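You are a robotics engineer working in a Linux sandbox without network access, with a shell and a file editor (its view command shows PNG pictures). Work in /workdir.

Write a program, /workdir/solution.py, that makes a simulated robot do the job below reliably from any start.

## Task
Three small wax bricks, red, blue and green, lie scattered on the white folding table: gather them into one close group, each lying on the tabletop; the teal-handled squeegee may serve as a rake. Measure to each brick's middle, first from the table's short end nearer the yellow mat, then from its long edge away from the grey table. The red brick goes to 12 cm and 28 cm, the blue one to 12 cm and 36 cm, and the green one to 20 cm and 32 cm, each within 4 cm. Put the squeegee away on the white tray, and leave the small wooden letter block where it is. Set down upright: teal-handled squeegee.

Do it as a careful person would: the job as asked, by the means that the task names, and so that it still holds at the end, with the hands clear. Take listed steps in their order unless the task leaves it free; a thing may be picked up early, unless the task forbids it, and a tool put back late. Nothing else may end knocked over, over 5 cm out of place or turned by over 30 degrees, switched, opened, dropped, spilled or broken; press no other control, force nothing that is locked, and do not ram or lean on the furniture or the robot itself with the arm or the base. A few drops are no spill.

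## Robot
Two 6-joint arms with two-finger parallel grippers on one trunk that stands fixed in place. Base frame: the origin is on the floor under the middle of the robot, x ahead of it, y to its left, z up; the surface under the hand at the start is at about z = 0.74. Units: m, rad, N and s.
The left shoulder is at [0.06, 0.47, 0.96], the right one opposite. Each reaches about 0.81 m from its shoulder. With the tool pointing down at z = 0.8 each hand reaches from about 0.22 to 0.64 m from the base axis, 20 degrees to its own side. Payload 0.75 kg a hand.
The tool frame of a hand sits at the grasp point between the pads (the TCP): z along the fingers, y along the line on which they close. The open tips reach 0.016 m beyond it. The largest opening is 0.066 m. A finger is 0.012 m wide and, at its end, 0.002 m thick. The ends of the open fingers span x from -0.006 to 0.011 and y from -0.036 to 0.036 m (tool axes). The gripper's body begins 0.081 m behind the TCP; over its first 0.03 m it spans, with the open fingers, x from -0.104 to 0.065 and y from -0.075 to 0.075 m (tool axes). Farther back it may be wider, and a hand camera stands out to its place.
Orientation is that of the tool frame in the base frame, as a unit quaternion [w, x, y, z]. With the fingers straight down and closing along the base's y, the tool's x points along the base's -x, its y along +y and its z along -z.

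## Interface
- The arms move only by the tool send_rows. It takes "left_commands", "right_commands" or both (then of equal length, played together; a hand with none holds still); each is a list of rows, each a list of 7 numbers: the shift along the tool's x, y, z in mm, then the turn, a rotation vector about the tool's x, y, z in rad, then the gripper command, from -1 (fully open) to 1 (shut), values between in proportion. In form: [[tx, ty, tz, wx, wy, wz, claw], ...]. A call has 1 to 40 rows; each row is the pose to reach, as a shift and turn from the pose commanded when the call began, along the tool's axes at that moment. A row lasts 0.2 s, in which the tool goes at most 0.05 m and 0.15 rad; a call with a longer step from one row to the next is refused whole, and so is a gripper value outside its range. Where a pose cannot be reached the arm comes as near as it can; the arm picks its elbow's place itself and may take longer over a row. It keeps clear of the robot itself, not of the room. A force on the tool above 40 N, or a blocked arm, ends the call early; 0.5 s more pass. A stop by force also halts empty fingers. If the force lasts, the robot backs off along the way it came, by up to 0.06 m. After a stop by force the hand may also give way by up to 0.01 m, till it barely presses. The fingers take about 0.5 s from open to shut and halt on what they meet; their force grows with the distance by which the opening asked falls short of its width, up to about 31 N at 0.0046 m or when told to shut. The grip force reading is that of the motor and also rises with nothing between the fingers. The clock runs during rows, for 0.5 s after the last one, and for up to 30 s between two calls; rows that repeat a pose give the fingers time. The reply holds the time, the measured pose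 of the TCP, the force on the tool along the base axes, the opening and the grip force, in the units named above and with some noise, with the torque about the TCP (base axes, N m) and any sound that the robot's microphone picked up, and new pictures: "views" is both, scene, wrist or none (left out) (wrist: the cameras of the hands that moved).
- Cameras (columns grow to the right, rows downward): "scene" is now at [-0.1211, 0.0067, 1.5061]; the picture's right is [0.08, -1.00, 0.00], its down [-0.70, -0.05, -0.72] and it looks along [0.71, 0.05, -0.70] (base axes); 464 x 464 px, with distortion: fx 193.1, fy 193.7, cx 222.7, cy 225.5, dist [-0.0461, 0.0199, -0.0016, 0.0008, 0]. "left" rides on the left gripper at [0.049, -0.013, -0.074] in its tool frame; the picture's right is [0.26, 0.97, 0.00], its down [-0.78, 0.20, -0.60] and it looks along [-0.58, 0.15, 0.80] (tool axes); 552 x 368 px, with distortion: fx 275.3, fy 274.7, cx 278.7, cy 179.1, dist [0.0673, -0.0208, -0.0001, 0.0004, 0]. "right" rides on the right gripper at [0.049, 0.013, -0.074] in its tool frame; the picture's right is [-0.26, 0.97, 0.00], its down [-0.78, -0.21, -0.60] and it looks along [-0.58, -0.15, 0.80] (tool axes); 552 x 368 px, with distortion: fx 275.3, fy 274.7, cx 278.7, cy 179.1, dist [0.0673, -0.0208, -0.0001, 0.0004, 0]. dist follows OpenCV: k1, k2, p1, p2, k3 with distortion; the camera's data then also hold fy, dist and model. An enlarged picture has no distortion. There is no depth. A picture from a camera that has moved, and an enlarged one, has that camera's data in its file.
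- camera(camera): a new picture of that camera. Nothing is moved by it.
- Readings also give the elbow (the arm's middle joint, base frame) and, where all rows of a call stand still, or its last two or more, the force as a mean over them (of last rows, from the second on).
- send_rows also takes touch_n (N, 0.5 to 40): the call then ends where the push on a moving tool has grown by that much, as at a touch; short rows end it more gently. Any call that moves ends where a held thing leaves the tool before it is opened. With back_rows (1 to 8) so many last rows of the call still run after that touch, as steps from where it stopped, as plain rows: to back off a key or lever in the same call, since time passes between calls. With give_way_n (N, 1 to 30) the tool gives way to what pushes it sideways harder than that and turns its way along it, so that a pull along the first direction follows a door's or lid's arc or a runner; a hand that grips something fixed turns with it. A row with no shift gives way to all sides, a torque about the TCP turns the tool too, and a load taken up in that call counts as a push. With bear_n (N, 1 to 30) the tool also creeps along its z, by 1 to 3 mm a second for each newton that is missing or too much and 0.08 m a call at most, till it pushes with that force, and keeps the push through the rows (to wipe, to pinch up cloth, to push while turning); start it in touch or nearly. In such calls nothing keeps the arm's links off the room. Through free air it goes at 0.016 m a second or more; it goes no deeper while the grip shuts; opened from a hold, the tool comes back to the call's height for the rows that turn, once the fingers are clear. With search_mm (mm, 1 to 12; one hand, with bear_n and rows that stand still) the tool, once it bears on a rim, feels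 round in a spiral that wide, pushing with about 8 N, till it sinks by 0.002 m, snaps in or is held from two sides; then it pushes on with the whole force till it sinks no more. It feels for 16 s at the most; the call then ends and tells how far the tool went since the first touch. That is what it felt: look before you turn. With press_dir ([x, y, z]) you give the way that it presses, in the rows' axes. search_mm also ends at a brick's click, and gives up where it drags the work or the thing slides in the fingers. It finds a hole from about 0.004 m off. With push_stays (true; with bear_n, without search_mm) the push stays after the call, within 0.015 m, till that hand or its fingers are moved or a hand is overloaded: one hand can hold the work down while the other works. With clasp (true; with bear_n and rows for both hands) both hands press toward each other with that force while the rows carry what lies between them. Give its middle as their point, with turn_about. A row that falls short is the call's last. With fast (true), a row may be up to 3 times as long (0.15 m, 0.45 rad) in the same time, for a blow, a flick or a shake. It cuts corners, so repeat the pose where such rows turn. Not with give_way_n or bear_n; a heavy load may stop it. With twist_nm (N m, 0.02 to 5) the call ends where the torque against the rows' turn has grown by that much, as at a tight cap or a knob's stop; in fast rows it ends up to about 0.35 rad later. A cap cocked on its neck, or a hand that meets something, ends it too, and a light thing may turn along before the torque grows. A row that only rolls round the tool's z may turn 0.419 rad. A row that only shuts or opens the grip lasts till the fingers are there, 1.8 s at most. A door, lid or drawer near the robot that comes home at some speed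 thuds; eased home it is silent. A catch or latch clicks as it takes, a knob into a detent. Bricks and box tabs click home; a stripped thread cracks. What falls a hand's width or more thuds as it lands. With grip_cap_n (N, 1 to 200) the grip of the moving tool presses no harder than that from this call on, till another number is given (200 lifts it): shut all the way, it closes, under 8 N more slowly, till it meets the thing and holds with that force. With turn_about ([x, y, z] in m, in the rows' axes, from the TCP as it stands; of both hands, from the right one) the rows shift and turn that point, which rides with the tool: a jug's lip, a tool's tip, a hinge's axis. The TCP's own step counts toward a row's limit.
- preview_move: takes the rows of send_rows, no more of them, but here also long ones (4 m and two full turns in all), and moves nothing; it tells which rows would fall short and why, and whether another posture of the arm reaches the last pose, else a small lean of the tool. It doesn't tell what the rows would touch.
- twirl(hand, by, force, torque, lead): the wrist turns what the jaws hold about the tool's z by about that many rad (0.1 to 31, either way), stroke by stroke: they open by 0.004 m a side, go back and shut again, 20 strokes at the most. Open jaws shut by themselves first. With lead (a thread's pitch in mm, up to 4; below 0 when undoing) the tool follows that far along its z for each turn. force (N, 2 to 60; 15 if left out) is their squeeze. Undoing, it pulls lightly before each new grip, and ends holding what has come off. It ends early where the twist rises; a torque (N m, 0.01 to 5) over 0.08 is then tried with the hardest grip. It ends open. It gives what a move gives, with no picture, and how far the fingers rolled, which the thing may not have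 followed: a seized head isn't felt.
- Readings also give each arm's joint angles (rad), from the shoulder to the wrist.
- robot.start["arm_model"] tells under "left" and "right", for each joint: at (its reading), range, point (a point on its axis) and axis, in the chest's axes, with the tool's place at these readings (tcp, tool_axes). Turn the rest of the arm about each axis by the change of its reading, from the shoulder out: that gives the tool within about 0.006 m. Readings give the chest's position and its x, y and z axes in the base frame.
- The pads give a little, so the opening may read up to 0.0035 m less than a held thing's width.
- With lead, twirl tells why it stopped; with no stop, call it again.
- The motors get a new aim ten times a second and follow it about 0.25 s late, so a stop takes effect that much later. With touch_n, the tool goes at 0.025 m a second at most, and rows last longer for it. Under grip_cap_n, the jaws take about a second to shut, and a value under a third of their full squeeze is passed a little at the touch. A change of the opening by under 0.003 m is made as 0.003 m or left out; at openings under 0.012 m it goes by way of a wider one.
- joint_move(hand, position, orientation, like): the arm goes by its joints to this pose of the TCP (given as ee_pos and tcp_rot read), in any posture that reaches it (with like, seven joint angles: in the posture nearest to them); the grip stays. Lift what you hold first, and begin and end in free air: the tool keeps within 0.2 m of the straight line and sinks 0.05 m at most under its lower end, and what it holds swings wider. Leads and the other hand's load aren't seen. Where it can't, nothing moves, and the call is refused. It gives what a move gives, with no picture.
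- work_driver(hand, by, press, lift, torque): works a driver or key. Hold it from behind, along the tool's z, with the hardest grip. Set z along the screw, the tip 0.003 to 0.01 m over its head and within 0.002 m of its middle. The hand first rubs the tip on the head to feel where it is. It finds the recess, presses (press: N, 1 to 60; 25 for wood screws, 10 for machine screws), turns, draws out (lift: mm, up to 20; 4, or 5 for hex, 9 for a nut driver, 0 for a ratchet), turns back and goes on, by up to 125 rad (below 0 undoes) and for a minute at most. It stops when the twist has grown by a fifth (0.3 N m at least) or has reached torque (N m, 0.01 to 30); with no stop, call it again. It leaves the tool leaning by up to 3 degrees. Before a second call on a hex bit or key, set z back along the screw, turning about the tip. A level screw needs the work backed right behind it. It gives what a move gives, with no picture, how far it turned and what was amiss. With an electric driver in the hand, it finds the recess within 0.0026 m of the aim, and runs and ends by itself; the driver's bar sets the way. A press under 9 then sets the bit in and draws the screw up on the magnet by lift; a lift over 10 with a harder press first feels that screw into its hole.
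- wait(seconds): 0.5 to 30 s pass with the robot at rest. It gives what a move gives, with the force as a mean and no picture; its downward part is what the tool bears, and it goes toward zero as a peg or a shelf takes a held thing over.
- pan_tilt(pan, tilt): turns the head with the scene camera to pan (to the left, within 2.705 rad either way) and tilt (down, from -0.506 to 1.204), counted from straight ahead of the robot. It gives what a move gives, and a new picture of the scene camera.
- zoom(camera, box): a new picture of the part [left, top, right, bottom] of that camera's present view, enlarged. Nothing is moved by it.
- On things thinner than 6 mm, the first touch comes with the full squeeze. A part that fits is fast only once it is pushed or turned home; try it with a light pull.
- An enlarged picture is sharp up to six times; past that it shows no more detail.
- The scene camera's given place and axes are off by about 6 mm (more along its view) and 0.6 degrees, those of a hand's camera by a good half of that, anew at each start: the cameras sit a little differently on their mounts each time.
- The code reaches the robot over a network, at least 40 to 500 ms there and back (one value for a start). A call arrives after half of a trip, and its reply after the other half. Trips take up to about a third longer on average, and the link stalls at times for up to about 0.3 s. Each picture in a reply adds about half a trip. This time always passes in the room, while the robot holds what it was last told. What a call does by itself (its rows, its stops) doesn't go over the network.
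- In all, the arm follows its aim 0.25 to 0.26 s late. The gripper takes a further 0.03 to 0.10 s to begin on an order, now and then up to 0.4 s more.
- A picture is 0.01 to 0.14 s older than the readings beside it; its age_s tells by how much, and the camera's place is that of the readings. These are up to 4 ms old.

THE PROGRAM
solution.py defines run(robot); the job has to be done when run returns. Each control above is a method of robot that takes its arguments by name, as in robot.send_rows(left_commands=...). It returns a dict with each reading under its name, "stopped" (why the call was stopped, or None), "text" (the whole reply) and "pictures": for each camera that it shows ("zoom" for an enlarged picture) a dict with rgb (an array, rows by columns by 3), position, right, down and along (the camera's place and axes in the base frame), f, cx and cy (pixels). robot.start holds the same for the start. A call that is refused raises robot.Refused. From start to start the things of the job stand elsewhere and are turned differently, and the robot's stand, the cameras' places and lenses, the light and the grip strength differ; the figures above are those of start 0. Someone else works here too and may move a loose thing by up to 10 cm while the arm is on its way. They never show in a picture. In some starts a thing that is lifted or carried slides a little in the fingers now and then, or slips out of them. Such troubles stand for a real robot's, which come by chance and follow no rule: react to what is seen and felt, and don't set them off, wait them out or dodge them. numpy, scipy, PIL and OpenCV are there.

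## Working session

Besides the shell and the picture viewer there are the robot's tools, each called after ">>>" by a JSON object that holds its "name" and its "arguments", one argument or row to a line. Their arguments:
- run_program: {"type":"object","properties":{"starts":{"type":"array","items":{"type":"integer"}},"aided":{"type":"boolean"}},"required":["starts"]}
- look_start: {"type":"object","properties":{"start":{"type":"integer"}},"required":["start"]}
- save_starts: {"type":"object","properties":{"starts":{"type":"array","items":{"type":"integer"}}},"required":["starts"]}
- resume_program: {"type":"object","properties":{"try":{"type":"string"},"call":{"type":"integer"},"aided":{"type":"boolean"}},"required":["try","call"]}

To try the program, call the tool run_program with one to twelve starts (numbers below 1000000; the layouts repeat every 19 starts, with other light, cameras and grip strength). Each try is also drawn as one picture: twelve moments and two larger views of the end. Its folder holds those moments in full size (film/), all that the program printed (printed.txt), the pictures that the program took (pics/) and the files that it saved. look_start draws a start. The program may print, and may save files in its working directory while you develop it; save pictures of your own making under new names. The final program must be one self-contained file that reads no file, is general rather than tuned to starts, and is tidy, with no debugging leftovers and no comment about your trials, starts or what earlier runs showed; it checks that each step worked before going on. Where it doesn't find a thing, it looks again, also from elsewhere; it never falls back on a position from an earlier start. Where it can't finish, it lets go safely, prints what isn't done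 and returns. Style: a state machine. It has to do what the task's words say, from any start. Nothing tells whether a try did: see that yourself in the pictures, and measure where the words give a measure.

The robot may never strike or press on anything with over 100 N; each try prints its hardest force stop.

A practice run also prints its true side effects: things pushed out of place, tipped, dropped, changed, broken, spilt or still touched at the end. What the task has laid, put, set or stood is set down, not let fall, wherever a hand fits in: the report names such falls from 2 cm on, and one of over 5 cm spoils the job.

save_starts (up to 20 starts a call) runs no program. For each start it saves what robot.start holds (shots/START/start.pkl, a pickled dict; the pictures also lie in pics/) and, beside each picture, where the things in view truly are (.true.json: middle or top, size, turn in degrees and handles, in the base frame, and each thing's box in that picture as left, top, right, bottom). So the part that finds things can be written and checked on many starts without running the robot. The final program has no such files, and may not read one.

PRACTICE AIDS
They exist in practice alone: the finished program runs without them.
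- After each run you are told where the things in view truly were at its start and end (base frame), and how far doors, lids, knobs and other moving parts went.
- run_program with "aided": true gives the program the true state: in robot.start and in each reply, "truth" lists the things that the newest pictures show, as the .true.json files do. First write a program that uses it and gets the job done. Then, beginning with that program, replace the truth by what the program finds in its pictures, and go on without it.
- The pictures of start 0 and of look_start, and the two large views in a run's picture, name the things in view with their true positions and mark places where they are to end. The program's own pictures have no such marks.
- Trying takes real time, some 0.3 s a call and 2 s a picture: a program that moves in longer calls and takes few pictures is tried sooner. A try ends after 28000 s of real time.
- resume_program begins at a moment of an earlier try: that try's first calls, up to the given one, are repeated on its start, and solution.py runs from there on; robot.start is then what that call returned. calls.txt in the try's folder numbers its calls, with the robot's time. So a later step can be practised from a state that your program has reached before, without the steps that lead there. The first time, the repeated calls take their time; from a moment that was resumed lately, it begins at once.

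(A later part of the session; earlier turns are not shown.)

```bash
cd /workdir && cat p4_job.py
```

```text
# ------------------------------------------------------------------- the job

class Job:
    """The state machine: each state is a method that returns the next one."""

    TO_MOVE = BRICKS + ("squeegee",)
    TO_FIND = ("tray", "block") + TO_MOVE
    MOST_ATTEMPTS, MOST_SEARCHES, MOST_DETOURS = 10, 6, 3
    TRAVEL_Z = 0.96

    def __init__(self, robot):
        self.robot = robot
        self.arms = [Arm(robot, side) for side in ("left", "right")]
        self.overview = self.table = self.mend = self.planner = self.plan = None
        self.things = {}
        self.offset = np.zeros(3)  # from where the scene camera sees a thing to where the arm's readings put it
        self.attempts, self.searches = Counter(), Counter()

    def run(self):
        state = self.find_table
        while state:
            state = state()

    # -- looking

    def zoom(self, points):
        box = self.overview.box_round(points)
        return View(self.robot.zoom(camera="scene", box=box)["pictures"]["zoom"], self.mend)

    def work_area(self):
        return self.zoom(self.table.patch(0.0, 0.8))

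    def close_up(self, place):
        return self.zoom(place + box_points((0.3, 0.3, 0.08), 0.0))

    def hand_view(self, arm):
        return View(self.robot.camera(camera=arm.side)["pictures"][arm.side])

    def other_views(self):
        """Close-ups of the table, then the hands' cameras looking across it from either side."""
        for along, across in product((0.2, 0.45, 0.7), (0.12, 0.37, 0.62)):
            yield self.close_up(self.table.point(along, across)), SCENE_SPREAD
        for arm in self.arms:
            side = np.sign(arm.shoulder[1])
            for x, y, heading in ((0.28, 0.3, -1.5), (0.42, 0.25, -1.0), (0.35, 0.2, 0.0)):
                if self.go(arm, np.array([x, side * y, self.TRAVEL_Z + 0.02]), tool_axes(side * heading)):
                    yield self.hand_view(arm), HAND_SPREAD
            self.park(arm)

    def on_table(self, place):
        along, across, _ = self.table.measure(place)
        return -0.02 < along < 0.88 and -0.05 < across < Table.WIDTH

    def locate(self, view, name, spread=SCENE_SPREAD):
        if name == "tray":
            return find_tray(view, self.table, self.things.get(name))
        thing = find_thing(view, name, self.on_table, spread)
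        if thing and self.planner.over_tray(thing.pos):
            thing = find_thing(view, name, self.on_table, spread, TABLE_Z + TRAY_FLOOR)
        return thing

    def missing(self):
        return [name for name in self.TO_FIND if name not in self.things and self.searches[name] < self.MOST_SEARCHES]

    def glance(self, held=None):
        """Look past the arm for things that have been moved, and note their new places."""
        view, moved = self.work_area(), False
        for name, thing in self.things.items():
            if name == "tray" or (name != held and has_left(view, thing, self.on_table)):
                seen = self.locate(view, name)
                if seen and flat_distance(seen.pos, thing.pos) > 0.012:
                    self.things[name], moved = seen, True
        return moved

    def sight(self, arm, thing, doubt):
        """The thing as the hand's camera sees it, in the frame of that arm's readings; None if it isn't as expected."""
        floor = thing.pos[2] - thing.height / 2
        seen = find_thing(self.hand_view(arm), thing.name, lambda place: flat_distance(place, thing.pos) < 0.12, HAND_SPREAD, floor)
        if seen and seen.rot[:, 0] @ thing.rot[:, 0] < 0:
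            seen.rot = seen.rot @ HALF_TURN
        return seen if seen and flat_distance(seen.pos, thing.pos) < doubt and abs(wrap(seen.heading - thing.heading)) < 0.3 else None

    def slid_by(self, grip):
        """Look at the thing in the fingers and update the grip; how far it has slid down."""
        pos, rot = grip.held()
        held = refit(self.hand_view(grip.arm), grip.name, [(pos - drop * UP, rot) for drop in (0, 0.015, 0.03, 0.045)], HELD_SPREAD)
        if not held:
            return 0.0
        grip.pos, grip.rot = held.rot.T @ (grip.arm.pos - held.pos), held.rot.T @ grip.arm.rot
        return pos[2] - held.pos[2]

    def as_set_down(self):
        """The thing between the fingers as the scene camera sees it, or None."""
        target = self.plan.target
        return refit(self.close_up(target.pos), target.name, [(target.pos + 0.003 * UP, target.rot)], SET_DOWN_SPREAD)

    # -- moving

    def go(self, arm, pos, rot, pace=0.04):
        """A move through free air, taken up again where the joints' friction has stopped it."""
        return any(arm.move(pos, rot, pace) for _ in range(3))

    def park(self, arm):
        home = np.array([0.34, arm.shoulder[1], 1.02])
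        if np.linalg.norm(arm.pos - home) < 0.03:
            return
        if arm.pos[2] < 0.85:
            self.go(arm, arm.drawn_in(arm.pos - 0.03 * arm.rot[:, 2] + 0.05 * UP, arm.rot), arm.rot, 0.025)
        if arm.pos[2] < self.TRAVEL_Z:
            rot = tool_axes(heading_of(-arm.rot[:, 0]))
            self.go(arm, arm.drawn_in(np.r_[arm.pos[:2], self.TRAVEL_Z], rot), rot)
        arm.claw = -1.0
        self.go(arm, home, tool_axes(0.0))

    def hover(self, arm, pos, rot):
        """From the parked pose to a pose over the table."""
        upright = tool_axes(heading_of(-rot[:, 0]))
        return (self.go(arm, arm.drawn_in(np.r_[pos[:2], self.TRAVEL_Z], upright), upright)
                and self.go(arm, arm.drawn_in(pos, rot), rot))

    def holding(self):
        return -0.006 < self.plan.arm.opening - self.plan.thing.size[1] < 0.004

    def done(self, name):
        thing = self.things.get(name)
        if not thing or thing.tipped or (name == "squeegee" and "tray" not in self.things):
            return False
        return flat_distance(thing.pos, self.planner.goal(name)) < (0.024 if name in BRICKS else 0.012)

    # -- states

    def find_table(self):
        for arm in self.arms:
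            self.park(arm)
        for pan, tilt in ((0.0, 0.9), (0.1, 0.8), (-0.1, 0.95)):
            self.overview = View(self.robot.pan_tilt(pan=pan, tilt=tilt)["pictures"]["scene"])
            sketch = sketch_table(self.overview)
            fit = sketch and fit_table(self.zoom, sketch)
            if fit:
                self.table, self.mend = fit
                self.planner = Planner(self.arms, self.table, self.things)
                return self.survey
        return self.finish

    def survey(self):
        for arm in self.arms:
            self.park(arm)
        view = self.work_area()
        for name in self.TO_FIND:
            before, seen = self.things.get(name), self.locate(view, name)
            if before and seen and flat_distance(before.pos, seen.pos) > 0.02:
                self.planner.forgive(name)
            if seen:
                self.things[name] = seen
            elif name != "block":
                self.things.pop(name, None)
        return self.search if self.missing() else self.choose

    def search(self):
        for view, spread in self.other_views():
            for name in self.missing():
                seen = self.locate(view, name, spread)
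                if seen:
                    self.things[name] = seen
            if not self.missing():
                break
        self.searches.update(self.missing() * 3)
        for arm in self.arms:
            self.park(arm)
        return self.choose

    def choose(self):
        pending = [name for name in self.TO_MOVE if name in self.things and not self.done(name) and self.attempts[name] < self.MOST_ATTEMPTS]
        self.plan = self.planner.next_plan(pending)
        if not self.plan:
            return self.finish
        self.attempts[self.plan.thing.name] += 1
        self.planner.failures[self.plan.key] += 1
        return self.reach if isinstance(self.plan, Carry) else self.touch

    def reach(self):
        """Bring the open fingers round the thing, steering by the hand's camera."""
        grip, arm, thing = self.plan.grip, self.plan.arm, self.plan.thing
        far, near = (0.12, 0.075) if thing.name == "squeegee" else (0.10, 0.045)
        pos, rot = grip.tool(thing.pos, thing.rot)
        if not self.hover(arm, pos - far * rot[:, 2], rot) or self.glance():
            return self.survey
        for back, doubt in ((near, 0.05), (0.012, 0.02)):
            thing = self.sight(arm, thing, doubt)
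            if not thing:
                return self.survey
            pos, rot = grip.tool(thing.pos, thing.rot)
            if not arm.settle(arm.drawn_in(pos - back * rot[:, 2], rot, strained=True), rot, 0.02):
                return self.survey
        if arm.touch_down(0.012, rot[:, 2]):
            arm.ease_off(0.002)
        self.offset = (thing.pos - self.plan.thing.pos) * [1, 1, 0.5]
        return self.grip

    def grip(self):
        self.plan.arm.set_opening(0.0)
        if not self.holding():
            return self.let_go
        self.slid_by(self.plan.grip)
        return self.carry

    def carry(self):
        plan, grip, arm = self.plan, self.plan.grip, self.plan.arm
        watched, may_divert = grip.name == "squeegee", plan.detours < self.MOST_DETOURS
        route = self.planner.route(grip, (arm.pos - self.offset, arm.rot), grip.tool(plan.target.pos, plan.target.rot), 0.04 if watched else 1)
        if route is None:
            return self.put_down_here
        for pos, rot in route:
            pos = arm.drawn_in(pos + self.offset, rot, strained=True)
            any(arm.move(pos, rot, 0.02) or not self.holding() for _ in range(3))
            if not self.holding():
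                return self.survey
            if watched and self.slid_by(grip) > 0.012 and may_divert:
                self.planner.retarget(plan, self.offset, give_up=True)
                return self.carry
        if self.glance(grip.name) and may_divert:
            self.planner.retarget(plan, self.offset, give_up=False)
            return self.carry
        return self.set_down

    def put_down_here(self):
        self.plan.arm.touch_down(0.15)
        return self.let_go

    def set_down(self):
        plan, arm = self.plan, self.plan.arm
        pos, rot = plan.grip.tool(plan.target.pos + self.offset, plan.target.rot)
        self.go(arm, arm.drawn_in(pos + 0.012 * UP, rot, strained=True), rot, 0.012)
        if self.holding():
            arm.touch_down(0.045)
        if not self.holding():
            return self.survey
        return self.centre if plan.final and plan.thing.name == "squeegee" else self.let_go

    def centre(self):
        """Shift the squeegee until its blade stands clear of the tray's rim."""
        arm = self.plan.arm
        for _ in range(3):
            seen = self.as_set_down()
            if not seen:
                break
            shift = (self.things["tray"].pos - seen.foot) * [1, 1, 0]
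            if np.linalg.norm(shift) < 0.004:
                break
            arm.ease_off(0.011)
            arm.move(arm.drawn_in(arm.pos + shift, arm.aim[1], strained=True), arm.aim[1])
            arm.touch_down(0.03)
        return self.let_go

    def let_go(self):
        plan, arm = self.plan, self.plan.arm
        watched = plan.thing.name == "squeegee" and self.holding()
        arm.ease_off()
        arm.set_opening(plan.thing.size[1] + 0.022)
        seen = watched and plan.detours < self.MOST_DETOURS and self.as_set_down()
        if seen and seen.tilt > 0.16:
            plan.detours += 1
            arm.set_opening(0.0)
            return self.centre if plan.final else self.let_go
        arm.move(arm.pos - 0.008 * arm.rot[:, 2], arm.aim[1], 0.012, in_touch=True)
        return self.survey

    def touch(self):
        """Set the shut fingertips on a brick, steering by the hand's camera."""
        plan, arm, thing = self.plan, self.plan.arm, self.plan.thing
        way_in = plan.aim_at(thing)[1][:, 2]
        (pos,), (rot,), _ = plan.tool([thing.pos + plan.spot - 0.09 * way_in])
        if not self.hover(arm, pos, rot) or self.glance():
            return self.survey
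        for back, height, doubt in ((0.04, 0.005, 0.05), (0.0, 0.01, 0.02)):
            thing = self.sight(arm, thing, doubt)
            if not thing or not np.isfinite(plan.aim_at(thing)[2]):
                return self.survey
            (pos,), (rot,), _ = plan.tool([thing.pos + plan.spot - back * way_in + height * UP])
            if not back:
                arm.set_opening(0.0)
            if not self.go(arm, arm.drawn_in(pos, rot, strained=True), rot, 0.02):
                return self.survey
        self.offset = thing.pos - plan.thing.pos
        return self.slide if arm.touch_down(0.03) else self.survey

    def slide(self):
        plan, arm = self.plan, self.plan.arm
        shares = np.linspace(0, 1, int(np.linalg.norm(plan.shift) / 0.05) + 2)[1:]
        for pos, rot, strain in zip(*plan.tool(plan.thing.pos + plan.spot + self.offset + np.outer(shares, plan.shift))):
            press = np.interp(flat_distance(pos, arm.shoulder), (0.4, 0.6), (0.004, 0.008))
            if not (np.isfinite(strain) and arm.move(np.r_[pos[:2], arm.pos[2] - press], rot, 0.012, in_touch=True)):
                break
        arm.ease_off(0.015)
        return self.survey

    def finish(self):
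        for arm in self.arms:
            self.park(arm)
        for name in self.TO_MOVE:
            if not self.done(name):
                print(f"Not done: the {name} is not in its place.")
        return None


def run(robot):
    Job(robot).run()
```

```bash
cd /workdir && cat p1b_table.py p1d_tray.py p2_arm.py
```

```text
def sketch_table(view):
    """The table's place to a few centimetres: a bright band of its width that ends at a darker wall."""
    ahead, across = np.meshgrid(np.arange(0.45, 1.7, 0.02), np.arange(-1.0, 1.0, 0.005), indexing="ij")
    gap, best = int(Table.WIDTH / 0.005), (0.0, 0.0, 0.0)
    for yaw in np.radians(np.arange(-10, 10.1, 1.0)):
        grey = np.nan_to_num(view.sample(view.grey, Table(0, 0, yaw).point(ahead, across)))
        rise = np.clip(grey[:, 6:] - grey[:, :-6], -0.15, 0.15).mean(axis=0)
        score = np.minimum(rise[:-gap], -rise[gap:]) + 0.25 * (rise[:-gap] - rise[gap:])
        best = max(best, (score.max(), across[0, 3 + score.argmax()], yaw))
    strength, right, yaw = best
    frame = Table(0, 0, yaw)
    ahead, across = np.meshgrid(np.arange(1.6, 2.6, 0.01), right + np.linspace(0.1, 0.64, 30), indexing="ij")
    grey = view.sample(view.grey, frame.point(ahead, across))
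    fall = np.median(np.nan_to_num(grey[:-6] - grey[6:]), axis=1)
    if strength < 0.04 or fall.max() < 0.03:
        return None
    return Table(*frame.point(ahead[3 + fall.argmax(), 0] - Table.LENGTH, right)[:2], yaw)


# The table's lines: which coordinate is fixed on it, its value, and the way out of the table (0 for the fold).
RIGHT_EDGE, LEFT_EDGE = (1, 0.0, -1), (1, Table.WIDTH, 1)
NEAR_END, FOLD, FAR_END = (0, 0.0, -1), (0, Table.LENGTH / 2, 0), (0, Table.LENGTH, 1)


def line_marks(view, table, line, reach):
    """Rays (camera axes) to where the picture shows one of the table's lines, each followed by that line."""
    axis, value, outward = line
    steps = np.linspace(-reach, reach, 61) * (outward or 1) * (2 if line == FAR_END else 1)
    marks = []
    for station in np.arange(0.12, 1.72, 0.05) if axis else np.arange(0.08, 0.68, 0.03):
        grid = np.meshgrid(value + steps, station + np.linspace(-0.015, 0.015, 7))
        points = table.point(*(grid[::-1] if axis else grid))
        grey = view.sample(view.grey, points).mean(axis=0)
        if not np.isfinite(grey).all() or grey[:8].mean() < 0.65 or (axis == 0 and grey.min() < 0.4):
            continue
        if outward:
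            edge = np.r_[0, 0, grey[:-4] - grey[4:], 0, 0]
            first = int(np.argmax(edge > 0.5 * edge.max()))
            index = first + int(edge[first:first + 8].argmax())
        else:
            edge = np.median(grey) - grey
            index = int(edge.argmax())
        if edge[index] > 0.025 and 2 < index < 58:
            marks.append((*(points[3, index] - view.pos) @ view.rot, *line))
    return marks


def fit_table(zoom, table):
    """The table's place and the scene camera's correction that make its outline true to size; None if they can't.

    `zoom` gives an enlarged view of some points."""
    state = np.r_[table.corner[:2], heading_of(table.rot[:, 0]), np.zeros(6)]
    spread = np.r_[np.inf, np.inf, 0.01, [0.007] * 3, [0.01] * 3]
    whole = zoom(table.patch(-0.15, 2.0))
    views = {RIGHT_EDGE: whole, LEFT_EDGE: whole, FAR_END: whole}

    def errors(state):
        whole.correct(state[3:])
        places = Table(*state[:3]).measure(whole.along_rays(marks[:, :3], TABLE_Z))
        axis, value = marks[:, 3].astype(int), marks[:, 4]
        blur = np.where(axis == 0, 0.004 + 0.004 * value, 0.003)
        return np.r_[(places[np.arange(len(marks)), axis] - value) / blur, state / spread]

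    for step, reach in enumerate((0.06, 0.03, 0.07, 0.03, 0.02)):
        if step == 2:
            views.update({NEAR_END: whole, FOLD: zoom(table.patch(0.8, 1.0))})
        for view in views.values():
            view.correct(state[3:])
        marks = np.array([mark for line, view in views.items() for mark in line_marks(view, table, line, reach)])
        if len(marks) < 40:
            return None
        state = least_squares(errors, state, loss="cauchy", x_scale=0.01).x
        table = Table(*state[:3])
    good = Counter(tuple(line) for line in marks[np.abs(errors(state)[:len(marks)]) < 2, 3:])
    return (table, state[3:]) if min(good[RIGHT_EDGE], good[LEFT_EDGE], good[NEAR_END] + good[FOLD]) >= 10 else None


def find_tray(view, table, known=None):
    """The white tray: a light rim with shade outside it and a dark wall inside it.

    Where it is `known` to have stood, less of it needs to show."""
    cell, half = 0.002, 290
    length, width, height = KINDS["tray"].size
    offsets = np.arange(-half, half + 1) * cell
    along, across = np.meshgrid(0.38 + offsets, Table.WIDTH / 2 + offsets)
    pale = np.where((view.value < 0.36) | ((view.saturation > 0.25) & view.coloured((60, 15, 0.25))), np.nan, view.grey)
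    top = view.sample(pale, table.point(along, across, height))
    weight = ((along > 0.02) & (along < 0.8) & (across > 0.02) & (across < Table.WIDTH - 0.02)).astype(np.float32)
    if known:
        weight *= 1 + (np.linalg.norm(table.point(along, across, height / 2) - known.pos, axis=-1) < 0.012)
    best = (0.0, None, None)
    for degrees in range(0, 180, 3):
        spin = cv2.getRotationMatrix2D((half, half), degrees, 1)
        grey = cv2.warpAffine(top, spin, top.shape, borderValue=np.nan)
        score = np.zeros_like(grey)
        for axis, reach, side in ((1, length / 2, width), (0, width / 2, length)):
            for sign in (-1, 1):
                outside, rim, wall, floor = (np.roll(grey, -sign * round((reach - inward) / cell), axis)
                                             for inward in (-0.004, 0.005, 0.013, 0.021))
                evidence = np.clip(rim - outside, -0.04, 0.1) + np.clip(np.minimum(rim, floor) - wall, -0.02, 0.1)
                span = int((side - 0.03) / cell) | 1
                score += cv2.blur(np.nan_to_num(evidence), (1, span) if axis else (span, 1))
        score *= cv2.warpAffine(weight, spin, top.shape)
        row, column = np.unravel_index(score.argmax(), score.shape)
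        if score[row, column] > best[0]:
            best = (score[row, column], (cv2.invertAffineTransform(spin) @ [column, row, 1] - half) * cell, np.radians(degrees))
    score, shift, heading = best
    if score < 0.3:
        return None
    return Thing("tray", table.point(0.38 + shift[0], Table.WIDTH / 2 + shift[1], height / 2), table.rot @ yawed(heading), -score)


# ----------------------------------------------------------------------- arm

class Arm:
    """Kinematics and motion of one arm, with the joints' friction taken up ahead of each move."""

    JOINTS = [0, 1, 3, 4, 5, 6]
    FULL_OPENING = 0.066
    WRIST_TO_TCP = 0.2
    ARM_LENGTH = 0.606

    def __init__(self, robot, side):
        self.robot, self.side = robot, side
        start = robot.start
        model = start["arm_model"][side]
        chest, origin = np.array(start["chest axes"]).T, np.array(start["chest position"])
        self.zero = np.array(model["at"])[self.JOINTS]
        self.limits = np.array(model["range"])[self.JOINTS]
        self.points = np.array(model["point"])[self.JOINTS] @ chest.T + origin
        axes = np.array(model["axis"])[self.JOINTS] @ chest.T
        self.axes = axes / np.linalg.norm(axes, axis=1, keepdims=True)
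        self.tcp_zero = chest @ model["tcp"] + origin
        self.rot_zero = Rotation.from_matrix(chest @ np.array(model["tool_axes"]).T).as_matrix()
        self.shoulder = self.points[1]
        self.slack = np.zeros(6)
        self.claw = -1.0
        self.read(start)
        self.aim = self.pos, self.rot

    def read(self, reply):
        w, x, y, z = reply[self.side + "_tcp_rot"]
        self.pos = np.array(reply[self.side + "_ee_pos"])
        self.rot = Rotation.from_quat([x, y, z, w]).as_matrix()
        self.joints = np.array(reply[self.side + "_joint angles"])[self.JOINTS]
        self.opening = reply[self.side + "_opening"]
        self.lifted_by = reply[self.side + "_wrist_force"][2]
        self.stopped = reply["stopped"]

    def forward(self, joints):
        """The tool's place and axes, and the Jacobian."""
        rot, shift, points, axes = np.eye(3), np.zeros(3), [], []
        for point, axis, step in zip(self.points, self.axes, turn(self.axes * (joints - self.zero)[:, None])):
            points.append(rot @ point + shift)
            axes.append(rot @ axis)
            shift = shift + rot @ (point - step @ point)
            rot = rot @ step
        pos = rot @ self.tcp_zero + shift
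        return pos, rot @ self.rot_zero, np.vstack([np.cross(axes, pos - np.array(points)).T, np.array(axes).T])

    def inverse(self, pos, rot, seed):
        joints = seed.copy()
        for _ in range(40):
            p, r, jacobian = self.forward(joints)
            error = np.r_[pos - p, turn_of(rot @ r.T)]
            if np.abs(error).max() < 2e-5:
                break
            step = np.linalg.solve(jacobian.T @ jacobian + 1e-6 * np.eye(6), jacobian.T @ error)
            joints += step * min(1.0, 0.4 / np.abs(step).max())
            joints[2] = max(joints[2], 0.15)
        return joints

    def stretch(self, pos, rot):
        return np.linalg.norm(pos - self.WRIST_TO_TCP * rot[..., 2] - self.shoulder, axis=-1)

    def reach_at(self, rise, strained):
        """How far out the wrist may go at `rise` over the shoulder, with the elbow bent and the shoulder short of its stop."""
        stretch, upper_arm = (0.59, 0.185) if strained else (0.578, 0.23)
        link = self.ARM_LENGTH / 2
        drop = np.clip(link * np.sin(upper_arm) - rise, 0, link)
        return np.minimum(np.sqrt(stretch ** 2 - rise ** 2), link * np.cos(upper_arm) + np.sqrt(link ** 2 - drop ** 2))

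    def at_ease(self, pos, rot, strained=False):
        """For a stack of poses: which lie well inside the reach and the wrist's range (if `strained`, only just)."""
        span = pos - self.WRIST_TO_TCP * rot[:, :, 2] - self.shoulder
        stretch, bearing = np.linalg.norm(span, axis=1), np.arctan2(span[:, 1], span[:, 0])
        pitch = np.arcsin(span[:, 2] / stretch) - np.arccos(np.minimum(stretch / self.ARM_LENGTH, 1))
        forearm = np.column_stack([np.cos(pitch) * np.cos(bearing), np.cos(pitch) * np.sin(bearing), np.sin(pitch)])
        bend = np.arccos(np.clip((forearm * rot[:, :, 2]).sum(axis=1), -1, 1))
        roll = np.abs(wrap(np.arctan2(-rot[:, 1, 0], -rot[:, 0, 0]) - bearing))
        leaning = rot[:, 2, 2] > -0.99
        steep_enough = np.where(leaning, rot[:, 2, 2] < np.sin(pitch - 0.3 + 0.1 * strained), True)
        within = (stretch > 0.19) & (np.hypot(span[:, 0], span[:, 1]) < self.reach_at(span[:, 2], strained))
        return within & (bend < 2.0) & steep_enough & (roll < np.where(leaning, 2.0, 2.75))

    def drawn_in(self, pos, rot, strained=False):
        """`pos`, shifted towards the shoulder as far as is needed to keep the arm bent."""
        span = pos - self.WRIST_TO_TCP * rot[:, 2] - self.shoulder
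        excess = np.hypot(*span[:2]) - self.reach_at(span[2], strained) + (0.0 if strained else 0.005)
        return pos - max(excess, 0.0) * towards(heading_of(span))

    def posture(self, pos, rot):
        """Joint angles for a pose, elbow up and wrist bent down; None where it is out of reach."""
        if not 0.15 < self.stretch(pos, rot) < 0.595:
            return None
        wrist = pos - self.WRIST_TO_TCP * rot[:, 2]
        swing = wrap(heading_of(wrist - self.shoulder) - heading_of(self.points[4] - self.shoulder))
        seed = self.zero.copy()
        seed[0] += swing * self.axes[0, 2]
        seed[5] += turn_of((yawed(swing) @ self.rot_zero).T @ rot)[2] * (self.axes[5] @ self.rot_zero[:, 2])
        joints = self.inverse(pos, rot, seed)
        joints[[3, 5]] = wrap(joints[[3, 5]])
        inside = np.all(joints > self.limits[:, 0] + 0.01) and np.all(joints < self.limits[:, 1] - 0.01)
        return joints if inside and joints[4] > 0.08 and abs(joints[3]) < 1.6 else None

    def _slack_range(self, pos):
        """How far each joint's command must lead before the joint follows, backward and forward."""
        shoulder = 0.002 + 0.048 * min(flat_distance(pos, self.shoulder), 0.58)
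        return (-np.array([0.002, shoulder, 0.008, 0.003, 0.004, 0.003]),
                np.array([0.002, 0.010, 0.010, 0.003, 0.004, 0.003]))

    def _send(self, rows):
        self.read(self.robot.send_rows(**{self.side + "_commands": [[float(v) for v in row] for row in rows]}))
        if self.stopped:
            self.slack[:] = 0.0
            self.aim = self.pos, self.rot

    def move(self, pos, rot, pace=0.03, in_touch=False):
        """A straight move at `pace` m a row; False where it is out of reach or was stopped.

        In free air it counts from the reading, which takes out the last move's error; in touch from the last aim."""
        goal = self.posture(pos, rot)
        if goal is None:
            return False
        here, turned = self.aim if in_touch else (self.pos, self.rot)
        joints = start = self.inverse(here, turned, self.joints)
        count = int(max(np.linalg.norm(pos - here) / pace, np.abs(goal - start)[[0, 3, 5]].sum() / 0.11,
                        np.linalg.norm(turn_of(turned.T @ rot)) / 0.09)) + 1
        aims = [self.forward(joints + self.slack)[:2]]
        for share in np.arange(1, count + 1) / count:
            place = here + share * (pos - here)
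            reached = self.inverse(place, self.forward(start + share * (goal - start))[1], joints)
            self.slack = np.clip(self.slack + 12 * (reached - joints), *self._slack_range(place))
            joints = reached
            (p, r), (q, s) = aims[-1], self.forward(joints + self.slack)[:2]
            parts = int(max(np.linalg.norm(q - p) / 0.045, np.linalg.norm(turn_of(r.T @ s)) / 0.135)) + 1
            aims += [(p + (q - p) * k / parts, r @ turn(turn_of(r.T @ s) * k / parts)) for k in range(1, parts + 1)]
        self.aim = pos, rot
        for first in range(0, len(aims) - 1, 20):
            p, r = aims[first]
            self._send([[*(1000 * r.T @ (q - p)), *turn_of(r.T @ s), self.claw] for q, s in aims[first + 1:first + 21]])
            if self.stopped:
                return False
        return True

    def touch_down(self, depth, way=-UP):
        """Step along `way` until the tool bears on something; False where it doesn't within `depth`."""
        free = np.clip(self.lifted_by, 4.0, 6.5)
        count = int(np.ceil(depth / 0.003))
        for _ in range(count):
            pos, rot = self.aim
            if not self.move(self.drawn_in(pos + depth / count * way, rot, strained=True), rot, in_touch=True):
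                return bool(self.stopped)
            if self.lifted_by > free + 4.0 or self.pos[2] - self.aim[0][2] > 0.015:
                return True
        return False

    def ease_off(self, lift=0.0):
        """Stop pressing on what the tool touches, and rise by `lift`."""
        self.move(self.drawn_in(self.pos + lift * UP, self.aim[1], strained=True), self.aim[1], in_touch=True)

    def settle(self, pos, rot, pace=0.03):
        """Move, and correct once what the soft joints leave over."""
        return self.move(pos, rot, pace) and (np.linalg.norm(self.pos - pos) < 0.005 or self.move(pos, rot, pace))

    def set_opening(self, width):
        self.claw = float(np.clip(1 - 2 * width / self.FULL_OPENING, -1, 1))
        self._send([[0] * 6 + [self.claw]] * 2)
```

```bash
cd /workdir && cat p3_plan.py
```

```text
# ------------------------------------------------------------------ planning

GOALS = {"red": (0.12, 0.28), "blue": (0.12, 0.36), "green": (0.20, 0.32)}
TRAY_FLOOR = 0.012
PAD = np.array([0.0025, 0.0, 0.008])
TIP = np.array([0.0025, 0.0, 0.016])
HALF_TURN = yawed(np.pi)


def hand_points(opening):
    """Points on the fingers, the camera, the gripper's body and the wrist, in the tool's frame."""
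    fingers = [(x, side * y, 0.016 - d) for d in (0, 0.01, 0.02, 0.035, 0.05, 0.07) for side in (-1, 1)
               for x in (-0.006 - 0.2 * d, 0.011 + 0.2 * d) for y in (opening / 2, opening / 2 + 0.003 + 0.45 * d)]
    camera = [(x, y, -0.062) for x in (0.04, 0.06) for y in (-0.022, 0.022)]
    body = [(x, y, -0.081) for x in np.linspace(-0.104, 0.065, 7) for y in np.linspace(-0.075, 0.075, 6)]
    wrist = [(*(0.05 * towards(a)[:2]), z) for a in np.arange(6) * np.pi / 3 for z in (-0.15, -0.21)]
    return np.array(fingers + camera + body + wrist)


OPEN_HAND, SHUT_HAND = hand_points(Arm.FULL_OPENING), hand_points(0.0)


def hull_points(name):
    """Points round the lower and the upper rim of a thing."""
    size = KINDS[name].size
    return np.array([(x, y, z) for x in np.linspace(-0.5, 0.5, int(size[0] / 0.02) + 2)
                     for y in (-0.5, 0, 0.5) for z in (-0.5, 0.5)]) * size


def clearance(points, pos, rot, obstacles):
    """For a stack of poses: the least distance from `points`, which ride with the pose, to an obstacle."""
    placed = pos[:, None] + points @ rot.transpose(0, 2, 1)
    return np.min([thing.clearance(placed).min(axis=1) for thing in obstacles], axis=0)


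def crowding(gap):
    return np.where(gap > 0.005, 150 * np.maximum(0.025 - gap, 0), np.inf)


def straining(arm, pos, rot):
    """For a stack of tool poses: the cost of a long reach and of a flat lean."""
    return 35 * np.maximum(arm.stretch(pos, rot) - 0.55, 0) + 1.5 * np.arccos(np.clip(-rot[:, 2, 2], -1, 1)) ** 2


class Grip:
    """An arm's hold across a thing's short side, the fingers leaning along its long side.

    `pos` and `rot` are the tool's pose in the thing's frame."""

    def __init__(self, arm, name, lean):
        self.arm, self.name, self.lean = arm, name, lean
        height = 0.03 + 0.025 * lean if name == "squeegee" else 0.003 + 0.008 * np.cos(lean) + 0.0085 * np.sin(lean)
        self.rot = tool_axes(0.0, lean)
        self.pos = (height - KINDS[name].size[2] / 2) * UP - self.rot @ PAD
        self.key = (name, arm.side, round(lean, 1))

    def tool(self, pos, rot):
        return pos + rot @ self.pos, rot @ self.rot

    def held(self):
        """The pose of the thing in the fingers."""
        rot = self.arm.rot @ self.rot.T
        return self.arm.pos - rot @ self.pos, rot

    def costs(self, pos, rot, obstacles):
        """How awkward this grip is for each of a stack of the thing's poses; infinite where it won't do."""
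        pos, rot = self.tool(pos, rot)
        costs = np.full(len(pos), np.inf)
        fine = self.arm.at_ease(pos, rot)
        if fine.any():
            pos, rot = pos[fine], rot[fine]
            gap = np.min([clearance(OPEN_HAND, pos - back * rot[:, :, 2], rot, obstacles) for back in (0, 0.04)], axis=0)
            costs[fine] = crowding(gap) + straining(self.arm, pos, rot)
        return costs


class Poses:
    """Poses in which a thing might be left, each with a cost."""

    def __init__(self, name, places, headings, costs, obstacles):
        self.pos = np.repeat(np.array(places), len(headings), axis=0)
        self.rot = np.tile(turn(np.outer(headings, UP)), (len(places), 1, 1))
        self.costs = np.ravel(costs) + crowding(clearance(hull_points(name), self.pos, self.rot, obstacles) - 0.004)

    def costs_for(self, grip, obstacles, flipped=False):
        costs, fine = self.costs.copy(), np.isfinite(self.costs)
        costs[fine] += grip.costs(self.pos[fine], self.rot[fine] @ HALF_TURN if flipped else self.rot[fine], obstacles)
        return costs


class Carry:
    """A plan: take `thing` with `grip` and set it down as `target`."""

    def __init__(self, grip, thing, target, final, cost):
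        self.grip, self.thing, self.target, self.final, self.cost = grip, thing, target, final, cost
        self.arm, self.key, self.detours = grip.arm, grip.key, 0


class Draw:
    """A plan: press the shut fingertips on a brick and slide it over the table by `shift`."""

    LEANS = np.array([tool_axes(0.0, lean) for lean in np.radians(np.arange(8, 57, 2))])
    EDGE = TIP + [0.0085, 0, 0]

    def __init__(self, arm, thing, swing):
        self.arm, self.thing, self.swing = arm, thing, swing
        self.key, self.spot, self.shift, self.cost = (thing.name, arm.side, "draw", swing), None, None, np.inf

    def aim_at(self, thing):
        """Choose the spot on the brick's top, near its middle if the arm allows: the tool's pose there, and its cost."""
        outward = towards(heading_of(thing.pos - self.arm.shoulder))
        to_edge = 1 / np.max(np.abs(outward @ thing.rot) / (thing.size / 2))
        inward = np.arange(0, to_edge - 0.004, 0.002)
        spots = thing.height / 2 * UP - np.outer(inward, outward)
        pos, rot, costs = self.tool(thing.pos + spots)
        costs += 60 * inward + 400 * np.maximum(0.016 - (to_edge - inward), 0)
        best = costs.argmin()
        self.spot = spots[best]
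        return pos[best], rot[best], costs[best]

    def tool(self, places):
        """For each place of the fingertips: the tool pose with the least strain, and that strain."""
        spans = np.array(places) - self.arm.shoulder
        rot = (turn(np.outer(np.arctan2(spans[:, 1], spans[:, 0]) + self.swing, UP))[:, None] @ self.LEANS).reshape(-1, 3, 3)
        pos = np.repeat(places, len(self.LEANS), axis=0) - rot @ self.EDGE
        extra = np.where(self.arm.at_ease(pos, rot), 0, np.where(self.arm.at_ease(pos, rot, strained=True), 3, np.inf))
        costs = straining(self.arm, pos, rot) + extra
        best = costs.reshape(len(places), -1).argmin(axis=1) + len(self.LEANS) * np.arange(len(places))
        return pos[best], rot[best], costs[best]


class Planner:
    """Chooses the next move for a thing by cost: reach, room for the hand, and the moves still to follow."""

    ANOTHER_MOVE = 1.5

    def __init__(self, arms, table, things):
        self.arms, self.table, self.things = arms, table, things
        self.failures = Counter()
        self.fixtures = [
            Thing("jars", table.point(0.72, Table.WIDTH + 0.265, 0.085), table.rot, size=(1.0, 0.5, 0.18)),
            Thing("robot's plate", np.array([-0.135, 0.0, 0.79]), np.eye(3), size=(0.6, 1.4, 0.09)),
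        ]

    def obstacles(self, *without):
        return self.fixtures + [thing for name, thing in self.things.items() if name not in without]

    def over_tray(self, pos):
        tray = self.things.get("tray")
        return tray is not None and tray.clearance(np.r_[pos[:2], tray.pos[2]]) < 0

    def from_edge(self, places):
        measures = self.table.measure(places)
        return np.minimum(measures[..., 0], Table.WIDTH / 2 - np.abs(measures[..., 1] - Table.WIDTH / 2))

    def goal(self, name):
        if name in GOALS:
            return self.table.point(*GOALS[name], BRICK_SIZE[2] / 2)
        return np.r_[self.things["tray"].pos[:2], TABLE_Z + TRAY_FLOOR + KINDS[name].size[2] / 2]

    def grips(self, name):
        leans = (0, 12, 24, 34) if name == "squeegee" else (0, 15, 25, 35)
        return [Grip(arm, name, np.radians(lean)) for arm in self.arms for lean in leans]

    def goal_poses(self, name, headings=np.arange(24) * np.pi / 12):
        if name == "squeegee":
            askew = np.radians([-33, -20, 0, 20, 33])
            headings = self.things["tray"].heading + np.r_[askew, askew + np.pi]
            return Poses(name, [self.goal(name)], headings, [0, 0.5, 0.8, 0.5, 0] * 2, self.obstacles(name, "tray"))
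        shifts = [np.zeros(3)] + [radius * towards(a) for radius in (0.007, 0.014) for a in np.arange(8) * np.pi / 4]
        costs = np.add.outer(150 * np.linalg.norm(shifts, axis=1), 0.1 * np.abs(np.sin(2 * np.array(headings))))
        return Poses(name, self.goal(name) + shifts, headings, costs, self.obstacles(name))

    def free_poses(self, name, places, costs, headings=np.arange(18) * np.pi / 9):
        """Poses on the tabletop that leave the other things and their goals free."""
        inside = self.from_edge(places) > KINDS[name].size[0] / 2 + 0.015
        goals = [Thing(other, self.goal(other), np.eye(3), size=(0.06, 0.06, 0.018)) for other in BRICKS if other != name
                 and not (other in self.things and flat_distance(self.things[other].pos, self.goal(other)) < 0.04)]
        return Poses(name, places[inside], headings, np.repeat(costs[inside], len(headings)), self.obstacles(name) + goals)

    def poses_round(self, name, middle, radius, step):
        """Free poses within `radius` of `middle`, the nearer the cheaper."""
        offsets = np.arange(-radius, radius + 1e-6, step)
        shifts = np.array([[x, y, 0.0] for x in offsets for y in offsets if np.hypot(x, y) < radius + 1e-6])
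        places = np.r_[middle[:2], TABLE_Z + KINDS[name].size[2] / 2] + shifts
        return self.free_poses(name, places, np.linalg.norm(places - self.things[name].pos, axis=1))

    def pick(self, grip):
        """The cost of taking the thing with this grip, and its pose turned the way that suits."""
        thing = self.things[grip.name]
        if thing.tipped:
            return np.inf, thing
        rots = np.array([thing.rot, thing.rot @ HALF_TURN])
        obstacles = self.obstacles(grip.name, "tray" if self.over_tray(thing.pos) else None)
        costs = grip.costs(np.array([thing.pos] * 2), rots, obstacles)
        costs += 0.1 * (1 - rots[:, :, 0] @ towards(heading_of(thing.pos - grip.arm.shoulder)))
        return costs.min() + 2 * self.failures[grip.key], Thing(grip.name, thing.pos, rots[costs.argmin()])

    def place(self, grip, poses, rot):
        """The cheapest of `poses` for a thing now turned as `rot`: its cost and the thing set down there."""
        costs = poses.costs_for(grip, self.obstacles(grip.name)) + 0.2 * (1 - poses.rot[:, :, 0] @ rot[:, 0])
        best = costs.argmin()
        return costs[best], Thing(grip.name, poses.pos[best], poses.rot[best])

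    def carry(self, name, poses, final):
        best, plan = np.inf, None
        for grip in self.grips(name):
            cost, thing = self.pick(grip)
            if cost < best:
                more, target = self.place(grip, poses, thing.rot)
                if cost + more < best:
                    best, plan = cost + more, Carry(grip, thing, target, final, cost + more)
        return plan

    def onward(self, name, spots):
        """What it costs to carry the thing to its goal from each of `spots`."""
        goals, obstacles = self.goal_poses(name), self.obstacles(name)
        costs = np.full(len(spots.costs), np.inf)
        for grip in self.grips(name):
            last = goals.costs_for(grip, obstacles).min()
            if np.isfinite(last):
                for flipped in (False, True):
                    costs = np.minimum(costs, last + spots.costs_for(grip, obstacles, flipped))
        return costs + self.ANOTHER_MOVE

    def relay(self, name):
        """A carry to a place between the arms from which another grip gets the thing to its goal."""
        if not any(np.isfinite(self.pick(grip)[0]) for grip in self.grips(name)):
            return None
        spots = self.poses_round(name, np.array([0.4, 0.0]), 0.225, 0.025)
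        spots.costs = self.onward(name, spots) + np.linalg.norm(spots.pos - self.goal(name), axis=1)
        return self.carry(name, spots, False)

    def draw(self, name):
        """A slide to the goal, to a place from which a grip gets it there, or at least nearer."""
        thing, goal, obstacles = self.things[name], self.goal(name), self.obstacles(name)
        places = thing.pos + np.array([length * towards(a) for length in np.arange(0.04, 0.25, 0.025) for a in np.arange(24) * np.pi / 12])
        goals, spots = self.goal_poses(name, [thing.heading]), self.free_poses(name, places, np.zeros(len(places)), [thing.heading])
        left_to_go = np.linalg.norm(spots.pos - goal, axis=1)
        ends = np.vstack([goals.pos, spots.pos])
        shifts = (ends - thing.pos) * [1, 1, 0]
        costs = np.r_[goals.costs, np.minimum(self.onward(name, spots) + left_to_go, 8 + spots.costs + 30 * left_to_go)]
        slides = thing.pos + (shifts[:, None] * np.linspace(0.1, 0.9, 9)[:, None]).reshape(-1, 3)
        gaps = clearance(hull_points(name), np.vstack([thing.pos, slides]), thing.rot[None], obstacles)
        costs += 1 + 4 * np.linalg.norm(shifts, axis=1) + 0.7 * crowding(gaps[1:].reshape(len(ends), -1).min(axis=1) + max(0.01 - gaps[0], 0))
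        best = None
        for plan in (Draw(arm, thing, swing) for arm in self.arms for swing in (0, -0.4, 0.4)):
            own = plan.aim_at(thing)[2] + 0.5 * abs(plan.swing) + 2 * self.failures[plan.key]
            if not np.isfinite(own):
                continue
            totals = own + costs + 0.5 * plan.tool(ends + plan.spot)[2]
            for index in np.argsort(totals)[:6]:
                pos, rot, strain = plan.tool(thing.pos + plan.spot + np.outer(np.linspace(0, 1, 8), shifts[index]))
                cost = totals[index] + 0.5 * crowding(clearance(SHUT_HAND, pos, rot, obstacles).min())
                if cost < plan.cost and np.isfinite(strain).all():
                    plan.shift, plan.cost = shifts[index], cost
            best = plan if plan.cost < (best.cost if best else np.inf) else best
        return best

    def next_move(self, name):
        direct = self.carry(name, self.goal_poses(name), True)
        if direct and direct.cost < 2.0:
            return direct
        slides = name in BRICKS and not self.over_tray(self.things[name].pos)
        return min(filter(None, (direct, self.relay(name), slides and self.draw(name))), key=lambda plan: plan.cost, default=None)

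    def in_the_way(self, name, place, movable, within):
        """The movable thing, other than the named one, that is nearest to `place` and within that distance."""
        gaps = {other: self.things[other].clearance(place) for other in movable if other != name}
        return min((other for other in gaps if gaps[other] < within), key=gaps.get, default=None)

    def aside(self, name, away_from):
        """A carry that only takes a thing out of the way."""
        spots = self.poses_round(name, self.things[name].pos, 0.28, 0.04)
        spots.costs += np.where(np.linalg.norm(spots.pos - away_from, axis=1) > 0.16, 0, np.inf)
        return self.carry(name, spots, False)

    def next_plan(self, pending):
        """The bricks first, clearing away what hinders them; then the squeegee."""
        bricks = [name for name in pending if name in BRICKS]
        blockers = {name: self.in_the_way(name, self.goal(name), pending, 0.035) for name in bricks}
        for name in bricks:
            plan = not blockers[name] and self.next_move(name)
            if plan:
                return plan
        for name in bricks:
            place = self.goal(name) if blockers[name] else self.things[name].pos
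            blocker = self.in_the_way(name, place, pending, 0.1)
            plan = blocker and self.aside(blocker, place)
            if plan:
                return plan
        return self.next_move("squeegee") if "squeegee" in pending and "tray" in self.things else None

    def forgive(self, name):
        self.failures = Counter({key: count for key, count in self.failures.items() if key[0] != name})

    def retarget(self, plan, offset, give_up):
        """A new place for a thing in the hand: its goal as things stand now, else the nearest free spot."""
        name, (pos, rot) = plan.thing.name, plan.grip.held()
        pos = pos - offset
        plan.detours += 1
        go_on = plan.final and (not give_up or flat_distance(pos, self.goal(name)) < 0.1)
        cost, target = self.place(plan.grip, self.goal_poses(name), rot) if go_on else (np.inf, None)
        if not np.isfinite(cost):
            spots = self.poses_round(name, pos, 0.15, 0.025)
            spots.costs += 30 * np.linalg.norm(spots.pos - pos, axis=1) + 5 * (1 - spots.rot[:, :, 0] @ rot[:, 0])
            plan.final, (cost, target) = False, self.place(plan.grip, spots, rot)
        if np.isfinite(cost):
            plan.target = target

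    def route(self, grip, start, end, leg):
        """Tool poses about `leg` apart by which a held thing goes from `start` to over `end`: low, and round things rather than over them."""
        if flat_distance(start[0], end[0]) < 0.02 and np.linalg.norm(turn_of(start[1].T @ end[1])) < 0.2:
            return []
        arm, obstacles = grip.arm, self.obstacles(grip.name)
        hull = (hull_points(grip.name) - grip.pos) @ grip.rot
        points = np.vstack([hand_points(KINDS[grip.name].size[1]), hull])
        postures = [arm.posture(arm.drawn_in(pos, rot), rot) for pos, rot in (start, end)]
        if any(joints is None for joints in postures):
            return None
        shares, corners = np.linspace(0, 1, 21), [0, 4, 16, 20]
        rots = np.array([arm.forward(postures[0] + share * (postures[1] - postures[0]))[1] for share in shares])
        sideways = towards(heading_of(end[0] - start[0]) + np.pi / 2)
        detours = (0.0, 0.04, -0.04, 0.08, -0.08, 0.13, -0.13)
        best, route = np.inf, None
        for lift, first, second in product((0.03, 0.045, 0.06, 0.1, 0.13), detours, detours):
            cost = 25 * lift + 2 * (abs(first) + abs(second))
            if cost > best:
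                continue
            turns = start[0] + np.outer(shares[corners], end[0] - start[0]) + np.outer([0, first, second, 0], sideways)
            turns[:, 2] = np.maximum(TABLE_Z + lift - (hull @ end[1][2]).min(), end[0][2] + 0.02)
            turns = np.array([arm.drawn_in(pos, rot) for pos, rot in zip(turns, rots[corners])])
            way = np.column_stack([np.interp(shares, shares[corners], turns[:, axis]) for axis in range(3)])
            if arm.stretch(way, rots).min() < 0.2 or self.from_edge(turns[1:3]).min() < min(0.04, self.from_edge(turns[[0, 3]]).min()):
                continue
            cost += 300 * max(0.016 - clearance(points, way, rots, obstacles).min(), 0)
            cost += 20 * max(0.012 - clearance(hull, way[2:-2] - 0.03 * UP, rots[2:-2], obstacles).min(), 0)
            if cost < best:
                legs = np.r_[0, np.cumsum(np.linalg.norm(np.diff(way, axis=0), axis=1))] // leg
                best, route = cost, [(way[i], rots[i]) for i in range(len(way)) if i in corners or legs[i] > legs[i - 1]]
        return route
```

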